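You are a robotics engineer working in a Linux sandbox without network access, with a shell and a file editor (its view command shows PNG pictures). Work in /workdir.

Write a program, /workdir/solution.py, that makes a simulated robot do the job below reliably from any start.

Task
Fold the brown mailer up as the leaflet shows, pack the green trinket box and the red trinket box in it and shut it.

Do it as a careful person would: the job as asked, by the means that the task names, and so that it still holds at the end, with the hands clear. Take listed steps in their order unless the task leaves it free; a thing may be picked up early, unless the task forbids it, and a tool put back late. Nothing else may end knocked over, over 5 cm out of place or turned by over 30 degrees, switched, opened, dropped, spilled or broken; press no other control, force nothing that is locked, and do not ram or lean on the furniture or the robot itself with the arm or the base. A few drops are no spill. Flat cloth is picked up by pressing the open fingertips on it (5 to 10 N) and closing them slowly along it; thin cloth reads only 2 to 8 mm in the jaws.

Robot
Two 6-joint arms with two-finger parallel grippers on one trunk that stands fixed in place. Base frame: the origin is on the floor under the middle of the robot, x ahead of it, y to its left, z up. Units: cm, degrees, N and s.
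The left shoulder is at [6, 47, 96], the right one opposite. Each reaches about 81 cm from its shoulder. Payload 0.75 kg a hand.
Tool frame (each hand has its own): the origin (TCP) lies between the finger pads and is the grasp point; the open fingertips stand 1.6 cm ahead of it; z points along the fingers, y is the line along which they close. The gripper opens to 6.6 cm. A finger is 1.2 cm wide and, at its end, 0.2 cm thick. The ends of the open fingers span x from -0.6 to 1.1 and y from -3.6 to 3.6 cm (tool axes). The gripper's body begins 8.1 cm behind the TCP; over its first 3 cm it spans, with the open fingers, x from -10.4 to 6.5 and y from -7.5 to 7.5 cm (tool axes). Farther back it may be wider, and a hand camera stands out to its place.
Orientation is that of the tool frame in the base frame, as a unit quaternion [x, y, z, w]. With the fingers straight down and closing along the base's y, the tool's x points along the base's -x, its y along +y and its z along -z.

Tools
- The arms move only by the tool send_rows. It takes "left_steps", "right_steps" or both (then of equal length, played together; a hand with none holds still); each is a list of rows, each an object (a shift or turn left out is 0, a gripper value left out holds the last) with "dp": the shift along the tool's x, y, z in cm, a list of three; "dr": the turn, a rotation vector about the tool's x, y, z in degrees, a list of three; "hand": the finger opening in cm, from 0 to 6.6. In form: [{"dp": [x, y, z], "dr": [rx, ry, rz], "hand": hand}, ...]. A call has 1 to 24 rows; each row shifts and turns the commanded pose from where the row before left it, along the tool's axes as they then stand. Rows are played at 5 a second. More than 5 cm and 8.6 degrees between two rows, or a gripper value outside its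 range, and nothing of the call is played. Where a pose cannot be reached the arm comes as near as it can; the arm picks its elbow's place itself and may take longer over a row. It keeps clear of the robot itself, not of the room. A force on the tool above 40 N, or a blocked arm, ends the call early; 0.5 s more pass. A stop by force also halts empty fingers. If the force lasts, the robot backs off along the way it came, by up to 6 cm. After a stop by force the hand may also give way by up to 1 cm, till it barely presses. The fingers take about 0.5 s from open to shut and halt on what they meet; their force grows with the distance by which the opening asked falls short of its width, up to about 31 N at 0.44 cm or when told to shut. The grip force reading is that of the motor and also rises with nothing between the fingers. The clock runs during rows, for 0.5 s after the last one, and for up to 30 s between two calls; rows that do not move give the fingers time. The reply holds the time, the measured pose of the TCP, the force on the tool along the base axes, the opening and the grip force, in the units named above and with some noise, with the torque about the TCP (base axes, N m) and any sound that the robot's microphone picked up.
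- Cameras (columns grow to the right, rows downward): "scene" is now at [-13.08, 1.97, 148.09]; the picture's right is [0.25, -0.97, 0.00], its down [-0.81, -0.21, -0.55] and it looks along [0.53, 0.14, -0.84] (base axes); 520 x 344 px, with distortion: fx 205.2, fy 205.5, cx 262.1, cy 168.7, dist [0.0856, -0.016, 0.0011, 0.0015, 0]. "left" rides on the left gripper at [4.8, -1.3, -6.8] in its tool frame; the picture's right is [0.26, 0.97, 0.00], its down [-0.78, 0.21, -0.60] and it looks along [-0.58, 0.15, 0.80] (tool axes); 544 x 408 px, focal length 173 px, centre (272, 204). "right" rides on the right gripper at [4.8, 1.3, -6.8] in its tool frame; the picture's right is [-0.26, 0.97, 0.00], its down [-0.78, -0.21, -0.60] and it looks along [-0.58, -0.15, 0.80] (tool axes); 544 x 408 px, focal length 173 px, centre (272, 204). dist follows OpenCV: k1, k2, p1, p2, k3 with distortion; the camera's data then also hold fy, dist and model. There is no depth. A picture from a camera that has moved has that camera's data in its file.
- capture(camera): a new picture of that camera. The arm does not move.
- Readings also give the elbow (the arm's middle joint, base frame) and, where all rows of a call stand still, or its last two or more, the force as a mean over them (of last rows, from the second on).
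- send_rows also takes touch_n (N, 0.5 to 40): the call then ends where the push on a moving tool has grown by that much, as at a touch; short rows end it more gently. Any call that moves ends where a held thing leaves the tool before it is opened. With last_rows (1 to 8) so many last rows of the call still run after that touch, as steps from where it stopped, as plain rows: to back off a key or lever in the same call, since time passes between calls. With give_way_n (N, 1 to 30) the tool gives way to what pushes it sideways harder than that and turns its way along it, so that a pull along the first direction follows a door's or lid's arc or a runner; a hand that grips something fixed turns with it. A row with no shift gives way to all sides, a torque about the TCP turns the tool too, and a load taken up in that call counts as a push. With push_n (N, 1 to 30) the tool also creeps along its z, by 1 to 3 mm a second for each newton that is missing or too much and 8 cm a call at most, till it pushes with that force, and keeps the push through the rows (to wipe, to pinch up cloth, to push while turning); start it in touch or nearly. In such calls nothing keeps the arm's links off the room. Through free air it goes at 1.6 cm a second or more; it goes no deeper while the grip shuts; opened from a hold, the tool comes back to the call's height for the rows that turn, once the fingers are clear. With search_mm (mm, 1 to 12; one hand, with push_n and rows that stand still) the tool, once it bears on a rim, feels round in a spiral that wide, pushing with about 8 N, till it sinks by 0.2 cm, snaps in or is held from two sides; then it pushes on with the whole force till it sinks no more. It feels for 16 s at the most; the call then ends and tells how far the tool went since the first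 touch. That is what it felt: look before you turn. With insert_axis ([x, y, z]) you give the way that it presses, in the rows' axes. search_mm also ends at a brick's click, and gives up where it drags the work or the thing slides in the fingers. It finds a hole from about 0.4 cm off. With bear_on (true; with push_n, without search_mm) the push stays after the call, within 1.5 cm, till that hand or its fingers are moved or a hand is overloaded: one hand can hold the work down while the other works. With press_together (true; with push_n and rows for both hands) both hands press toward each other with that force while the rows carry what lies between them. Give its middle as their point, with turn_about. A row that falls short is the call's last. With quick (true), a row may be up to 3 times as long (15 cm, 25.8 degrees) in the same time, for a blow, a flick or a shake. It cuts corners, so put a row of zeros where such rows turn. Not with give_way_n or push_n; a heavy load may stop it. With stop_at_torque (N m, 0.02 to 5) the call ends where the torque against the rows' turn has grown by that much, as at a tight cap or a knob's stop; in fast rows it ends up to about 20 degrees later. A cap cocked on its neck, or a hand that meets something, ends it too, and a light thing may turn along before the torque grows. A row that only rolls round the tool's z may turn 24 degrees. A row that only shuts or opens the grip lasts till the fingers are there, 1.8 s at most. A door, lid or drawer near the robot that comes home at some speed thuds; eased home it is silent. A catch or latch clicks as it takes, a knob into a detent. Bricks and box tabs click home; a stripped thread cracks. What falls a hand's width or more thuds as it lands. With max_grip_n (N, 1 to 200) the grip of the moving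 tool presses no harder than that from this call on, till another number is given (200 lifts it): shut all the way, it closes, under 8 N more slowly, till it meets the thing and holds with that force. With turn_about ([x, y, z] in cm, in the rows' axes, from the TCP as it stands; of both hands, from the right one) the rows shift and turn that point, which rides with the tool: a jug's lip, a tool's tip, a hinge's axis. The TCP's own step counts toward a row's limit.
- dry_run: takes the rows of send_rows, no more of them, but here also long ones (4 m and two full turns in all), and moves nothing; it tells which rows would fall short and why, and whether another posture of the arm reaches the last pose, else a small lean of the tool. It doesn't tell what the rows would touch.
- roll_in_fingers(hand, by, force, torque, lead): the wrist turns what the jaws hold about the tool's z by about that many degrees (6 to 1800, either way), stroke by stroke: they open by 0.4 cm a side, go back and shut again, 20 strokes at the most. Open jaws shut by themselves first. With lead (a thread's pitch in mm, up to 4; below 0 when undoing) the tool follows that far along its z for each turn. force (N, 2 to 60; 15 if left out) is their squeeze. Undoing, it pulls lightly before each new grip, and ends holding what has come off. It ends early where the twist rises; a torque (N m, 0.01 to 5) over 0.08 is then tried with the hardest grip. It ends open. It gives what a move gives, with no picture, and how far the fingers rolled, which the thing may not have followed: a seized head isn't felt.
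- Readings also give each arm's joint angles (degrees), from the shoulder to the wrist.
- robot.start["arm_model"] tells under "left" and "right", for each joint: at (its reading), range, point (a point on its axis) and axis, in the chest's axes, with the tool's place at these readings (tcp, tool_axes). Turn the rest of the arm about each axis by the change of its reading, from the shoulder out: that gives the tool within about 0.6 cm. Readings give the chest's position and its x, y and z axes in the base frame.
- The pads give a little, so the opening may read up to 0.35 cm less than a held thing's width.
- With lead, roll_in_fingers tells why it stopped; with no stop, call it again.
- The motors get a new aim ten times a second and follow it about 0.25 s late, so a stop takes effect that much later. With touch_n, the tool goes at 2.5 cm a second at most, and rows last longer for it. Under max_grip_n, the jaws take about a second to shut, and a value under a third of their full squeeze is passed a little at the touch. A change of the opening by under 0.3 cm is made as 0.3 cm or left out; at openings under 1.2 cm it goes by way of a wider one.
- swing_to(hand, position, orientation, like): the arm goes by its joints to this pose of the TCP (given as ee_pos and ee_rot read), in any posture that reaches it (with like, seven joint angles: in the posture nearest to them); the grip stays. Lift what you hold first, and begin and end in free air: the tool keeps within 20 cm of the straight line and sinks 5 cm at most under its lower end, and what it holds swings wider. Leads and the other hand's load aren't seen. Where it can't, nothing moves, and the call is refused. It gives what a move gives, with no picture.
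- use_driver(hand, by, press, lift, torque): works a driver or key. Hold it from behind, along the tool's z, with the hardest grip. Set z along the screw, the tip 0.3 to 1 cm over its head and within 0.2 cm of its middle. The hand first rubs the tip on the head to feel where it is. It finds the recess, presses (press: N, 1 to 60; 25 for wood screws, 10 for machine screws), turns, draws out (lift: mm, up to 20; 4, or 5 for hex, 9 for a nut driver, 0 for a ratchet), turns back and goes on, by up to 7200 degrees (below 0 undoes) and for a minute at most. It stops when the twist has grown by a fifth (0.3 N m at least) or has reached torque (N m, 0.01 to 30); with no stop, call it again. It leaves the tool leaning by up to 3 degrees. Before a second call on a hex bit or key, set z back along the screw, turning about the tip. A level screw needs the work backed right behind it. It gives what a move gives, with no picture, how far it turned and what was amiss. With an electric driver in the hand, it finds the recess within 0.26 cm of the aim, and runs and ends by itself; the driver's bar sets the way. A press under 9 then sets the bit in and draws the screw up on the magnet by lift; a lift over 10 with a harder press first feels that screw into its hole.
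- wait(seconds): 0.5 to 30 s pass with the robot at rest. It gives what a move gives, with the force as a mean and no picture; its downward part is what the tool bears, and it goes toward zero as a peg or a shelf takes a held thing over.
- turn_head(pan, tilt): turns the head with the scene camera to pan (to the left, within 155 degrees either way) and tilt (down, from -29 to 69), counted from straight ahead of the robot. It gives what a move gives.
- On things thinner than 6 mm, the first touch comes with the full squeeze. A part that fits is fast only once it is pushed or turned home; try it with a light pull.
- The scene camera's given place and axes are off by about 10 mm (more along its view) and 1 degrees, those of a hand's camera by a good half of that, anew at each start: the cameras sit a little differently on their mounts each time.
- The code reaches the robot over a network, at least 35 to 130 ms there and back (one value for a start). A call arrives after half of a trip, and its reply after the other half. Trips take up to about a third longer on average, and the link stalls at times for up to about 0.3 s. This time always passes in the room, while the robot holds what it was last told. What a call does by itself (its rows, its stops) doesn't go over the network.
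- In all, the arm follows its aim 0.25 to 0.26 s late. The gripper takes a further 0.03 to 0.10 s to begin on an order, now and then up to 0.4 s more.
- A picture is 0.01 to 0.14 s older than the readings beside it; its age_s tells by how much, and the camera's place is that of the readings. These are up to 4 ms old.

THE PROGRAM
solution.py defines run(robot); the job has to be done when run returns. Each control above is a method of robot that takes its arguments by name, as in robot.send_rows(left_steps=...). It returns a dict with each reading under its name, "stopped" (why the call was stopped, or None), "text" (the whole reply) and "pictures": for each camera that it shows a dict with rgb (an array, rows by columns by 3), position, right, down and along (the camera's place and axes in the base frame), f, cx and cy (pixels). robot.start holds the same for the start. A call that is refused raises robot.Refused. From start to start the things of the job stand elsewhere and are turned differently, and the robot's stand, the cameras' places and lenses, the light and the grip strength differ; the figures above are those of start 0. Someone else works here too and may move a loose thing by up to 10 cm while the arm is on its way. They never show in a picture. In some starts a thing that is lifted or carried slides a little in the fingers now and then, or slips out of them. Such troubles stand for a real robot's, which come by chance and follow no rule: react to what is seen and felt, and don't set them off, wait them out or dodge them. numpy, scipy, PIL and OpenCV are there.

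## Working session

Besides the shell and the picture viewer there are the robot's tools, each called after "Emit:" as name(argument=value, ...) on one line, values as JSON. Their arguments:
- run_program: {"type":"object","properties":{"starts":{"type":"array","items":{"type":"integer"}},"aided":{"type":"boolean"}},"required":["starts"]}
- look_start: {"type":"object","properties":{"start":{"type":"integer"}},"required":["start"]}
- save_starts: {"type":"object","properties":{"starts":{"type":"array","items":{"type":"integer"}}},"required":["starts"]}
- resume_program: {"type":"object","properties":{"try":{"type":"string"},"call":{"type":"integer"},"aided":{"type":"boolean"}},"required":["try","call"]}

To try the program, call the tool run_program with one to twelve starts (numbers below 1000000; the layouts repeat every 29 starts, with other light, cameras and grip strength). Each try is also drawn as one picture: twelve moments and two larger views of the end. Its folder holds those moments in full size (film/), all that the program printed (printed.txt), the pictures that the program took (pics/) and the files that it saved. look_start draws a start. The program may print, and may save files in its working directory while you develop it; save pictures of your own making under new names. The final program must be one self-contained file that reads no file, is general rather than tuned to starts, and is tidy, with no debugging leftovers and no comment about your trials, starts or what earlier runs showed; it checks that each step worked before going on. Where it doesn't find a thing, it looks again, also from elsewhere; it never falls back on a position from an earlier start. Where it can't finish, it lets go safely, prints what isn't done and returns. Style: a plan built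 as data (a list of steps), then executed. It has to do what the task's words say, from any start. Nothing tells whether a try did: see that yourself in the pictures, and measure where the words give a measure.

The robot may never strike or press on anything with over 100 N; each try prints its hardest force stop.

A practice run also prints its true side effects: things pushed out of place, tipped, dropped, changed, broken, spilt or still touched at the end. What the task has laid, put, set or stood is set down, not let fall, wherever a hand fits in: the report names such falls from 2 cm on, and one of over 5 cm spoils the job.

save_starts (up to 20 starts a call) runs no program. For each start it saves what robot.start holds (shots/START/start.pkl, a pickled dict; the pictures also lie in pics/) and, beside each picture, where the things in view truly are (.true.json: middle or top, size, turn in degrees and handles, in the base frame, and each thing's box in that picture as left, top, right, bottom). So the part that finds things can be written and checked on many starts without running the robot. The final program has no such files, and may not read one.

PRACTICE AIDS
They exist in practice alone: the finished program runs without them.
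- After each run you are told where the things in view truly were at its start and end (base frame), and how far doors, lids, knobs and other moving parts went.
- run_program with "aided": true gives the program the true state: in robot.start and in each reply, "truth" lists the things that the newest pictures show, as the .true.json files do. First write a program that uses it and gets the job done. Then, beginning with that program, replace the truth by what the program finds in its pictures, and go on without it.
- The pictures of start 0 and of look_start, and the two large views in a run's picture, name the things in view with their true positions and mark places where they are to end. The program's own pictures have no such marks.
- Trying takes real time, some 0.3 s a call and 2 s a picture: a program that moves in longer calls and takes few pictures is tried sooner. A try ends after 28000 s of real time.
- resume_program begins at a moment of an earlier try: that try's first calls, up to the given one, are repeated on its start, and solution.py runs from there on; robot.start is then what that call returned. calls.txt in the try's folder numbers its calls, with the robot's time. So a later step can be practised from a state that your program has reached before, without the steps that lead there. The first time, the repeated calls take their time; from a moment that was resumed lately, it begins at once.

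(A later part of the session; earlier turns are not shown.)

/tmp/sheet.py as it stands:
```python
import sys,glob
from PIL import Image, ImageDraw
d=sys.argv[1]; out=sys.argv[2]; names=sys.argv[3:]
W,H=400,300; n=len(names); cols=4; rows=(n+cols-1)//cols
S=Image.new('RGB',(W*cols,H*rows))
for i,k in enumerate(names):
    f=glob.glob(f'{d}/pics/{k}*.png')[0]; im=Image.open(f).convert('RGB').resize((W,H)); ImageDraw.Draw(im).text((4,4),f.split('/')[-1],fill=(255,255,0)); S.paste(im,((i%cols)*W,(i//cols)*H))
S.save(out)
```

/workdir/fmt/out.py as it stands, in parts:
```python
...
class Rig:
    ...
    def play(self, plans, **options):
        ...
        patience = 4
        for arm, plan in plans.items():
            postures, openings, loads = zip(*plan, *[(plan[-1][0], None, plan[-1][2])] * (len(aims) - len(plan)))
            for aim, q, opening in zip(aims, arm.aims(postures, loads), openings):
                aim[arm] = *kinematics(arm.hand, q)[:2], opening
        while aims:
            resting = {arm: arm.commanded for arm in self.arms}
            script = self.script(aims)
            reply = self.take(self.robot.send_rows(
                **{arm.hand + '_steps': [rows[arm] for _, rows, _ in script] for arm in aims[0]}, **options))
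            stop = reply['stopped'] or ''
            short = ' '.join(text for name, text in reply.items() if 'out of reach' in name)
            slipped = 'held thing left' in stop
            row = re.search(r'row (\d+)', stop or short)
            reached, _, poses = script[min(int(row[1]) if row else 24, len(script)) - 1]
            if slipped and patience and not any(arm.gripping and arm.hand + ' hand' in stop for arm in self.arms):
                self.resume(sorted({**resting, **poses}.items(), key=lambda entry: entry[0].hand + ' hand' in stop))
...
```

View /tmp/s.png

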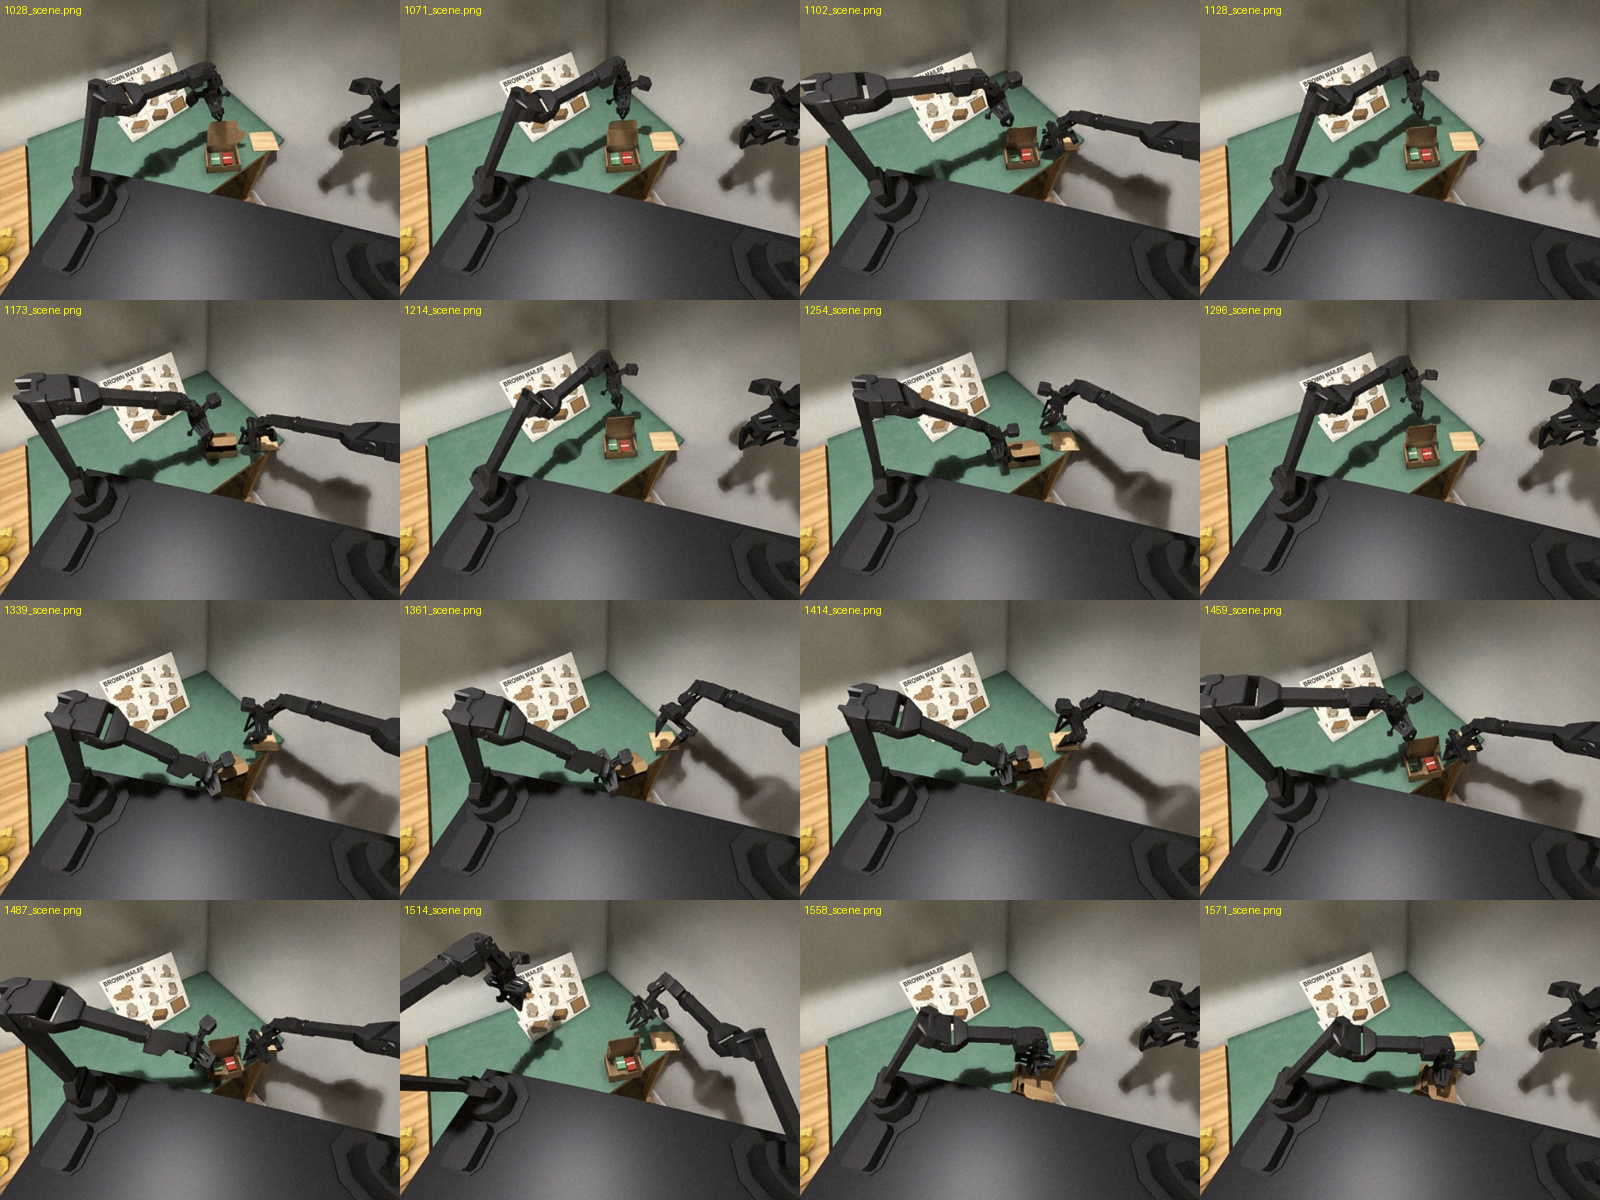

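Emit:
run_program(starts=[90], aided=true)

```text
start 90: the program ran to its end; ended at 257 s after 109 calls; force stops 0; side effects: none; picture: runs/070_start90/film.png
truly, at the start (base frame, cm): brown mailer middle [33.3, 11.6, 74.1], turned -45.0 degrees; green trinket box middle [57.9, -15.1, 75.7], turned 42.0 degrees; brown mailer inside top [33.6, 11.9, 74.3], turned -45.0 degrees; red trinket box middle [63.4, -10.2, 75.7], turned 42.0 degrees; brown mailer left back ear middle [31.7, 24.8, 74.1], turned to 0.0 degrees (shut 90.0, open 0.0); brown mailer back wall middle [39.2, 17.5, 74.1], turned to -0.0 degrees (shut 90.0, open 0.0); brown mailer left lid wing middle [38.6, 29.8, 74.1], turned to 0.0 degrees (shut 90.0, open 0.0); brown mailer lid middle [44.9, 23.2, 74.1], turned to -0.0 degrees (shut 90.0, open 0.0); brown mailer left outer wall middle [25.5, 19.4, 74.1], turned to -0.0 degrees (shut 90.0, open 0.0); brown mailer left wall top middle [23.4, 21.5, 74.1], turned to 0.0 degrees (shut 90.0, open 0.0); brown mailer left inner wall middle [21.3, 23.6, 74.1], turned to 0.0 degrees (shut 90.0, open 0.0); brown mailer tuck flap middle [50.4, 28.7, 74.1], turned to -0.0 degrees (shut 90.0, open 0.0); brown mailer right back ear middle [46.5, 10.0, 74.1], turned to 0.0 degrees (shut 90.0, open 0.0); brown mailer right lid wing middle [51.4, 16.8, 74.1], turned to 0.0 degrees (shut 90.0, open 0.0); brown mailer left front ear middle [20.1, 13.2, 74.1], turned to -0.0 degrees (shut 90.0, open 0.0); brown mailer front wall middle [27.4, 5.8, 74.1], turned to 0.0 degrees (shut 90.0, open 0.0)
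truly, at the end (base frame, cm): brown mailer middle [33.3, 11.6, 74.1], turned -45.0 degrees; green trinket box middle [57.9, -15.1, 75.7], turned 42.0 degrees; brown mailer inside top [33.6, 11.9, 74.3], turned -45.0 degrees; red trinket box middle [63.4, -10.2, 75.7], turned 42.0 degrees; brown mailer left lid wing middle [38.6, 29.8, 74.1], turned to 0.0 degrees (shut 90.0, open 0.0); brown mailer left back ear middle [31.7, 24.8, 74.1], turned to 0.0 degrees (shut 90.0, open 0.0); brown mailer left inner wall middle [21.3, 23.6, 74.1], turned to 0.0 degrees (shut 90.0, open 0.0); brown mailer left wall top middle [23.4, 21.5, 74.1], turned to 0.0 degrees (shut 90.0, open 0.0); brown mailer left outer wall middle [25.5, 19.4, 74.1], turned to -0.0 degrees (shut 90.0, open 0.0); brown mailer lid middle [44.9, 23.2, 74.1], turned to -0.0 degrees (shut 90.0, open 0.0); brown mailer tuck flap middle [50.4, 28.7, 74.1], turned to -0.0 degrees (shut 90.0, open 0.0); brown mailer back wall middle [39.2, 17.5, 74.1], turned to -0.0 degrees (shut 90.0, open 0.0); brown mailer left front ear middle [20.1, 13.2, 74.1], turned to -0.0 degrees (shut 90.0, open 0.0)
truly, parts that move: brown mailer left back ear turns from 90 (shut) to 0 (open) degrees: 0 at the start, 0 to 0 on the way, 0 at the end; brown mailer back wall turns from 90 (shut) to 0 (open) degrees: -0 at the start, -0 to -0 on the way, -0 at the end; brown mailer left lid wing turns from 90 (shut) to 0 (open) degrees: 0 at the start, 0 to 0 on the way, 0 at the end; brown mailer lid turns from 90 (shut) to 0 (open) degrees: -0 at the start, -0 to -0 on the way, -0 at the end; brown mailer left outer wall turns from 90 (shut) to 0 (open) degrees: -0 at the start, -0 to -0 on the way, -0 at the end; brown mailer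 left wall top turns from 90 (shut) to 0 (open) degrees: 0 at the start, 0 to 0 on the way, 0 at the end; brown mailer left inner wall turns from 90 (shut) to 0 (open) degrees: 0 at the start, 0 to 0 on the way, 0 at the end; brown mailer tuck flap turns from 90 (shut) to 0 (open) degrees: -0 at the start, -0 to -0 on the way, -0 at the end
Giving up: the mailer does not look as it should
Not done: draw the board aside; lift the front wall off the table; raise the front wall; lift a back ear as a handle; crease that ear; raise the back wall; fold the right back ear in; fold the right front ear in; fold the left front ear in; lift the right side flap off the table; raise the right outer wall; roll the right inner wall over the ears; press the right wall home; fold the left back ear in; lift the left side flap off the table; raise the left outer wall; roll the left inner wall over the ears; press the left wall home; pack the first trinket box; pack the second trinket box; fold the left lid wing; fold the right lid wing; fold the tuck flap; tuck the lid in; press the lid shut
```

```bash
cd /workdir && cp final_069.py solution.py && cat runs/070_start90/out.txt | cut -c1-260; cat v2/scene.py
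```

```text
blank 1.58 38.5 11.0 74.1 -44.0
red 1.63 69.8 -10.8 76.9 45
green 1.33 64.3 -15.8 76.9 45
    board 0.87 67.4 -13.2 74.6 40
mount left 0.17 0.42 -0.24 0.22 -0.13 0.37 0.10
mount right 0.20 -0.13 -0.48 -0.18 0.58 0.70 0.14
cal 1.3 1.4 1.9 1.2 1.4 1.4 1.2 1.0 1.6 0.8 1.0 2.1 [158, 125, 203, 89, 139, 131, 181, 134, 222, 142, 152, 202]
cal -5.7 0.9 -0.4 | -1.7 -0.2 0.2 3.5 2.6 -3.4 | 0.3 -0.4 0.0 1.4 -0.5 1.5
good [np.int64(6), np.int64(6)]
head 0.8 0.2 0.2 35
red 1.61 73.4 -10.9 76.9 45
green 1.32 67.6 -15.9 76.9 40
    board 0.76 70.6 -13.7 74.6 40
    board 0.18 64.6 -14.7 74.6 123
    trinket red 1.09 [65.8 -7.3 75.1] 24 true [63.4 -10.2 75.7] 42
    trinket red 1.62 [73.3 -10.9 75.7] 45 true [63.4 -10.2 75.7] 42
    board 0.18 64.6 -14.7 74.6 123
    trinket red 1.04 [65.9 -7.3 75.1] 24 true [63.4 -10.2 75.7] 42
    trinket red 1.63 [73.3 -10.9 75.7] 45 true [63.4 -10.2 75.7] 42
    board 0.18 64.6 -14.7 74.6 123
    trinket red 0.90 [66.8 -13.4 75.7] 48 true [63.4 -10.2 75.7] 42
    trinket red 1.62 [73.4 -10.9 75.7] 45 true [63.4 -10.2 75.7] 42
    board 0.18 64.6 -14.7 74.6 123
    trinket red 1.05 [65.9 -7.3 75.1] 24 true [63.4 -10.2 75.7] 42
    trinket red 1.63 [73.3 -10.9 75.7] 45 true [63.4 -10.2 75.7] 42
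    board 0.18 64.6 -14.9 74.6 123
    trinket red 0.96 [66.8 -13.1 75.7] 43 true [63.4 -10.2 75.7] 42
    trinket red 1.62 [73.3 -10.9 75.7] 45 true [63.4 -10.2 75.7] 42
    underside 1.25 -3.0 -5.5 2.4
    board 0.62 65.6 -7.7 74.6 39
    trinket green 0.98 [63.2 -9.4 75.1] 39 true [57.9 -15.1 75.7] 42
    trinket green 1.33 [67.6 -15.9 75.7] 45 true [57.9 -15.1 75.7] 42
    board 0.61 65.6 -7.7 74.6 39
    trinket green 0.99 [63.2 -9.3 75.1] 39 true [57.9 -15.1 75.7] 42
    trinket green 1.33 [67.6 -15.9 75.7] 45 true [57.9 -15.1 75.7] 42
    board 0.61 65.6 -7.7 74.6 39
    trinket green 0.99 [63.1 -9.3 75.1] 45 true [57.9 -15.1 75.7] 42
    trinket green 1.32 [67.6 -15.9 75.7] 43 true [57.9 -15.1 75.7] 42
    board 0.61 65.6 -7.7 74.6 39
    trinket green 0.98 [63.0 -9.2 75.1] 45 true [57.9 -15.1 75.7] 42
    trinket green 1.34 [67.6 -15.9 75.7] 45 true [57.9 -15.1 75.7] 42
    board 0.60 65.6 -7.7 74.6 39
    trinket green 0.99 [63.1 -9.3 75.1] 40 true [57.9 -15.1 75.7] 42
    trinket green 1.32 [67.6 -15.9 75.7] 45 true [57.9 -15.1 75.7] 42
    underside 1.24 4.2 -1.2 2.4
    mis [6, 8, 126] 3
  =>  |33.3 11.6 -45 | fit 0.0 0.0 0.0 [237, 205, 27] 
    mis [14, 5, 113] 3
  =>  |33.3 11.6 -45 | fit 0.0 0.0 -0.3 [212, 210, 12] 
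    board 0.42 44.6 -24.5 74.6 132
    mis [3, 6, 121] 3
  =>  |33.3 11.6 -45 | fit 0.0 -0.1 0.3 [249, 208, 35] 
GIVE UP Traceback (most recent call last):
  File "solution.py", line 1768, in run
    if not restore(rig, w): survey(rig, w); look(rig, w, {})
                                            ~~~~^^^^^^^^^^^^
  File "solution.py", line 1559, in look
    raise Lost('the mailer does not look as it should')
<run_path>.Lost: the mailer does not look as it should

END calls 108 real 186 s cpu 72 s

def from_above(v, image, centre, yaw, half, cell=0.5, height=TABLE_Z):
    """The image laid out on a level plane, and the place of each of its cells."""
    u = np.arange(-half, half + 0.01, cell); X = np.r_[centre[:2], height] + np.dstack([*np.meshgrid(u, u), 0 * np.add.outer(u, u)]) @ Rz(yaw).T
    uv = v.project(X); seen = v.inside(uv, 0) & ((X - v.eye) @ v.axes[:, 2] > 1)
    return sample(image.astype(np.float32), uv) * (seen[..., None] if image.ndim == 3 else seen), X
def draw(polygons, shape):
    mask = np.zeros(shape, np.uint8)
    for P in polygons: cv2.fillPoly(mask, [np.round(np.clip(P, -4000, 4000) * 8).astype(np.int32)], 1, shift=3)
    return mask
def corners(m):
    """The outline of each panel."""
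    R, t = m.frames()[:2]; return [np.c_[PANELS[n][3], np.zeros(len(PANELS[n][3]))] @ R[k].T + t[k] for k, n in enumerate(NAMES)]
def search(views, centre, reach, size, cell, yaws, rate):
    """The place near centre, on its level, and the yaw at which a pattern fits best: (score, place, yaw). views: [(view, images)].

    rate(yaw, shadow, mean) gives a view's score at every place. shadow(polygons) is the mask that its camera casts from
    them on that level; mean(k, mask) is the mean of its image k under that."""
    n = round(size / cell); best = -np.inf, centre, 0
    maps = [[from_above(v, im, centre, 0, (round(reach / cell) + n) * cell, cell, centre[2]) for im in images] for v, images in views]
    def shadow(eye, polygons):
        return draw([(eye + (P - eye) * (centre[2] - eye[2]) / np.minimum(P[:, 2:] - eye[2], -1) - centre)[:, :2] / cell + n for P in polygons], (2 * n + 1,) * 2)
    def mean(own, k, mask): return cv2.matchTemplate(own[k][0], (mask / max(mask.sum(), 1)).astype(np.float32), cv2.TM_CCORR)
    for yaw in yaws:
        score = sum(rate(yaw, functools.partial(shadow, v.eye), functools.partial(mean, own)) for (v, _), own in zip(views, maps)) / len(views)
        i, j = np.unravel_index(score.argmax(), score.shape)
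        if score[i, j] > best[0]: best = float(score[i, j]), maps[0][0][1][i + n, j + n], yaw
    return best
def around(mask, cells): return cv2.dilate(mask, cv2.getStructuringElement(cv2.MORPH_ELLIPSE, (2 * cells + 1,) * 2)) - mask
def rectangle(centre, yaw, x, y, y0=0.0, z=0.0): return centre + np.array([[-x, y0 - y, z], [x, y0 - y, z], [x, y0 + y, z], [-x, y0 + y, z]]) @ Rz(yaw).T
def find_mailer(views, m, reach, turns):
    """The mailer, slid and turned so that it covers the card in the pictures, and how well it does."""
    def rate(turn, shadow, mean):
        inside = shadow(corners(Mailer(m.pos, Rz(turn) @ m.R, m.ang))); return mean(0, inside) - mean(0, around(inside, 3))
    score, pos, turn = search([(v, [v.kind[..., 0] - v.kind[..., 1]]) for v in views], m.pos, reach, 36, 0.5, turns, rate)
    return score, Mailer(pos, Rz(turn) @ m.R, m.ang)
def find_trinket(v, colour, near, reach, yaws=range(0, 180, 9)):
    """A trinket box by its coloured lid with the white ribbon: (score, middle of its top, yaw)."""
    red, yellow, least = v.hue[..., 0], v.hue[..., 1], v.img.min(-1)
    lid = ramp(red, 0.38, 0.56) * ramp(yellow, 0.42, 0.3) if colour == 'red' else ramp(red, -0.12, -0.25) * (0.4 + 0.6 * ramp(yellow, 0.09, 0.15))
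    images = [lid * ramp(v.lum, 8, 14) * (1 - v.hidden), 0.5 * np.log(least + 8) + 0.7 * np.log((least + 4) / (v.img.max(-1) + 4)), v.kind[..., 0]]; found = 0, near, 0; x, y = TRINKET[:2]
    for cell, reach, turns in ((0.3, reach, yaws), (0.1, 1.0, range(-8, 9, 2))):
        _, centre, first = found
        def rate(yaw, shadow, mean):
            top, low = rectangle(centre, yaw, x, y), rectangle(centre, yaw, x, y, z=-1.1); stripe = lambda y0, width: shadow([rectangle(centre, yaw, x - 0.3, width, y0)])
            inside = shadow([top] + [np.array([top[k - 1], top[k], low[k], low[k - 1]]) for k in range(4)]); ribbon = stripe(0, 0.15)
            ridge = mean(1, ribbon) - np.maximum(mean(1, stripe(1.1, 0.2)), mean(1, stripe(-1.1, 0.2)))
            return mean(0, inside * (1 - stripe(0, 0.6))) - 0.8 * mean(0, around(inside, round(0.6 / cell))) + np.tanh(ridge / 0.4) * (1 - mean(2, ribbon) * (colour != 'red'))
        found = search([(v, images)], centre, reach, 7, cell, [first + t for t in turns], rate)
    return found
def find_underside(v, near, reach):
    """A trinket box that lies upside down, by its pale bottom, which stands out on all four sides: (score, middle of that bottom, yaw)."""
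    images = [np.log(v.lum + 8) + 1.5 * np.minimum(v.hue[..., 1], 0.45), v.kind[..., 0]]
    def rate(yaw, shadow, mean):
        def step(turn, half, across):
            inner, outer = (mean(0, shadow([rectangle(near, yaw + turn, across - 0.4, 0.15, half + beyond)])) for beyond in (-0.35, 0.35)); return np.tanh((inner - outer) / 0.25)
        steps = [step(turn, *sizes) for turn, sizes in zip((0, 90, 180, 270), ((3.1, 2.1), (2.1, 3.1)) * 2)]
        return (np.min(steps, 0) + np.mean(steps, 0)) * mean(1, shadow([rectangle(near, yaw, 1.9, 2.9)]))
    return search([(v, images)], near, reach, 5, 0.2, range(0, 180, 5), rate)
def find_board(v, m, near, reach):
    """The pale board that the trinket boxes stand on: (score, middle of its top, yaw)."""
    mailer = draw([v.project(P) for P in corners(m)], v.lum.shape); evidence = (v.kind[..., 0] - v.kind[..., 2]) * (1 - mailer - around(mailer, 2)); centre = np.r_[near[:2], TABLE_Z + 0.6]
    def rate(yaw, shadow, mean):
        inside = shadow([rectangle(centre, yaw, *BOARD[:2])]); return mean(0, around(1 - inside, 3)) - mean(0, around(inside, 3))
    return search([(v, [evidence])], centre, reach, 12, 0.4 if reach > 8 else 0.25, range(0, 180, 4 if reach > 8 else 3), rate)
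def find_table_edge(v, near):
    """The table's edge on the robot's side: a point on it and the level normal that leads onto the table."""
    green, X = from_above(v, v.kind[..., 2] * ramp(v.lum, 20, 30), near, 0, 62); solid = cv2.morphologyEx((green > 0.5).astype(np.uint8), cv2.MORPH_OPEN, np.ones((3, 3), np.uint8))
    _, part, stats, _ = cv2.connectedComponentsWithStats(solid); top = X[(stats[part, cv2.CC_STAT_AREA] > 40) & (solid > 0)]
    def side(azimuth):
        normal = Rz(azimuth)[:, 0]; depth = top @ normal; return (depth < depth.min() + 1).sum(), top[depth.argmin()], normal
    return max(map(side, range(15, 80)), key=lambda s: s[0])[1:]
def find_leaflet(v, near):
    """The leaflet's slanting board as a box, from where its white foot meets the green table."""
    white = ramp(v.lum / v.bright, 0.85, 1.1) * ramp(v.hue[..., 0], -0.2, -0.1) * ramp(v.hue[..., 1], 0.2, 0.12); best = (0, None, None)
    for yaw in range(-85, -5, 2):
        (G, X), (W, _) = (from_above(v, im, near, yaw, 62) for im in (v.kind[..., 2], white))
        edge = np.roll(np.maximum(G, np.roll(G, 2, 0)), 1, 0) * np.roll(W, -1, 0)
        score = cv2.blur(edge, (84, 1)); d = X - np.r_[near[:2], TABLE_Z]; score *= (np.linalg.norm(d, axis=2) < 48) & (d @ Rz(yaw)[:, 1] > 5)
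        k = np.unravel_index(score.argmax(), score.shape)
        if score[k] > best[0]: best = score[k], X[k], yaw
    if best[0] < 0.25: return None
    x, back, _ = Rz(best[2]).T; up = back * sind(30) + UP * cosd(30); n = np.cross(x, up)
    return best[1] + up * 16 - n * 8, np.column_stack([x, up, n]), np.array([23.0, 16, 8])
```

```bash
cd /workdir && grep -H -E '^head|^cal .*\|' runs/06[468]_start*/out.txt | sed 's/runs\///; s/\/out.txt//' | awk '/:cal/{c=$2" "$3" "$4} /:head/{print $1, "shift",c, "| head",$2,$3,$4,"sup",$5}' | column -c 200; python3 - <<'E'
import glob,os
d='/workdir/runs/069_start85'
files=sorted(glob.glob(d+'/pics/*.png'),key=lambda f:int(os.path.basename(f).split('_')[0]))
print([os.path.basename(f)[:-4] for f in files if 1120<int(os.path.basename(f).split('_')[0])<1345])
E
sed -n 1091,1140p runs/069_start85/calls.txt | tr '\n' ';' | sed 's/send_rows/r/g'
```

```text
['1121_left', '1122_right', '1123_scene', '1128_scene', '1141_left', '1142_right', '1143_scene', '1147_left', '1148_right', '1149_scene', '1164_left', '1165_right', '1166_scene', '1173_scene', '1177_left', '1178_right', '1179_scene', '1205_left', '1206_right', '1207_scene', '1214_scene', '1224_left', '1225_right', '1226_scene', '1230_left', '1231_right', '1232_scene', '1247_left', '1248_right', '1249_scene', '1254_scene', '1260_left', '1261_right', '1262_scene', '1290_left', '1291_right', '1292_scene', '1296_scene', '1310_left', '1311_right', '1312_scene', '1316_left', '1317_right', '1318_scene', '1333_left', '1334_right', '1335_scene', '1339_scene', '1344_left']
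1091 1796.0 s capture;1092 1797.2 s r;1093 1798.0 s r;1094 1798.8 s r;1095 1799.5 s r;1096 1800.3 s r;1097 1801.5 s r;1098 1802.5 s r;1099 1803.6 s r;1100 1804.6 s r;1101 1805.3 s r;1102 1806.1 s r;1103 1807.2 s r;1104 1807.3 s capture;1105 1807.5 s capture;1106 1807.6 s capture;1107 1809.0 s r;1108 1809.9 s r;1109 1811.0 s r;1110 1811.1 s capture;1111 1811.2 s capture;1112 1811.4 s capture;1113 1812.9 s r;1114 1814.0 s r;1115 1815.0 s r;1116 1815.8 s r;1117 1816.9 s r;1118 1818.3 s r;1119 1819.3 s r;1120 1820.3 s r;1121 1821.3 s r;1122 1822.4 s r;1123 1824.2 s r;1124 1826.1 s r;1125 1827.0 s r;1126 1830.5 s r;1127 1830.6 s capture;1128 1830.7 s capture;1129 1830.9 s capture;1130 1845.1 s r;1131 1847.9 s r;1132 1848.7 s r;1133 1849.4 s r;1134 1850.2 s r;1135 1851.0 s r;1136 1851.1 s capture;1137 1852.5 s r;1138 1853.5 s r;1139 1854.4 s r;1140 1854.5 s capture;bash: column: command not found
```

```bash
cd /workdir && grep -H -E '^head|^cal .*\|' runs/06[468]_start*/out.txt | sed 's/runs\///; s/\/out.txt//' | awk '/:cal/{c=$2" "$3" "$4} /:head/{printf "%s %s|%s %s %s sup %s;  ", substr($1,10,2),c,$2,$3,$4,$5}'; python3 /tmp/sheet.py runs/069_start85 /tmp/s.png 1121 1122 1141 1142 1147 1148 1164 1165 1224 1225 1230 1231 1247 1248 1316 1317
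```

```text
30 2.3 0.4 -2.5|-0.4 -0.6 2.1 sup 156;  33 -0.8 -0.6 4.5|-2.6 -0.5 1.8 sup 102;  34 -2.6 -0.5 2.0|-1.0 -0.3 -0.1 sup 70;  36 2.1 0.7 -1.2|0.5 0.2 0.4 sup 35;  38 1.1 1.4 0.5|-1.6 0.2 1.7 sup 130;  39 -0.5 -0.5 -1.4|0.5 0.1 -0.7 sup 127;  42 0.2 1.3 2.2|0.4 0.5 0.0 sup 171;  44 -3.1 -0.9 0.3|-1.0 -0.1 0.2 sup 212;  48 -2.8 -0.3 -2.4|-1.6 -0.4 1.0 sup 223;  50 -0.5 0.0 0.2|-1.4 -0.1 1.5 sup 66;  53 2.4 -0.8 0.0|-0.2 -0.1 1.0 sup 133;  56 -1.2 0.8 -1.8|-0.3 0.4 0.0 sup 151;  58 0.4 0.6 0.2|0.5 0.2 0.8 sup 147;  59 -0.2 -0.1 -2.5|-0.4 -0.5 1.0 sup 68;  60 1.7 -1.7 -2.9|0.2 -0.5 0.7 sup 86;  61 0.7 0.9 -0.4|-0.2 0.1 0.6 sup 47;  62 -1.0 2.4 0.6|-1.8 0.4 1.2 sup 121;  63 -1.2 -2.0 2.0|-1.4 -0.6 0.7 sup 87;  64 -0.3 -0.3 -3.0|-0.3 -0.2 0.9 sup 185;  65 -1.9 -1.2 -1.0|0.0 0.1 -0.3 sup 172;  66 2.2 2.1 -1.2|0.0 0.3 1.9 sup 191;  67 -1.3 0.0 0.4|0.7 0.5 -1.0 sup 211;  68 3.2 1.9 -1.7|0.0 0.1 1.4 sup 131;  69 0.6 -0.1 1.9|-0.6 0.2 0.6 sup 211;  70 0.3 -0.5 -2.4|0.3 -0.1 -0.2 sup 50;  71 -3.4 -0.2 2.3|-1.2 0.3 -0.1 sup 192;  72 -1.2 0.8 -1.7|-1.3 -0.2 1.0 sup 142;  73 1.9 -1.5 0.3|0.0 -0.3 0.4 sup 113;  74 -1.0 -1.3 -1.3|-0.4 -0.4 -0.2 sup 141;  75 -3.7 -1.4 -0.3|-1.3 -0.2 0.9 sup 36;  76 1.4 -1.1 1.1|-0.2 -0.3 0.6 sup 169;  77 1.8 -2.2 1.6|-0.7 -1.2 1.2 sup 163;  78 -0.9 2.6 0.0|-1.0 0.9 1.4 sup 156;  79 3.0 -2.1 0.2|-0.1 -0.4 0.8 sup 195;  80 1.3 0.0 -1.9|-0.4 -0.8 0.9 sup 207;  81 -0.2 -0.9 1.5|0.0 -0.1 -0.6 sup 76;  
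```

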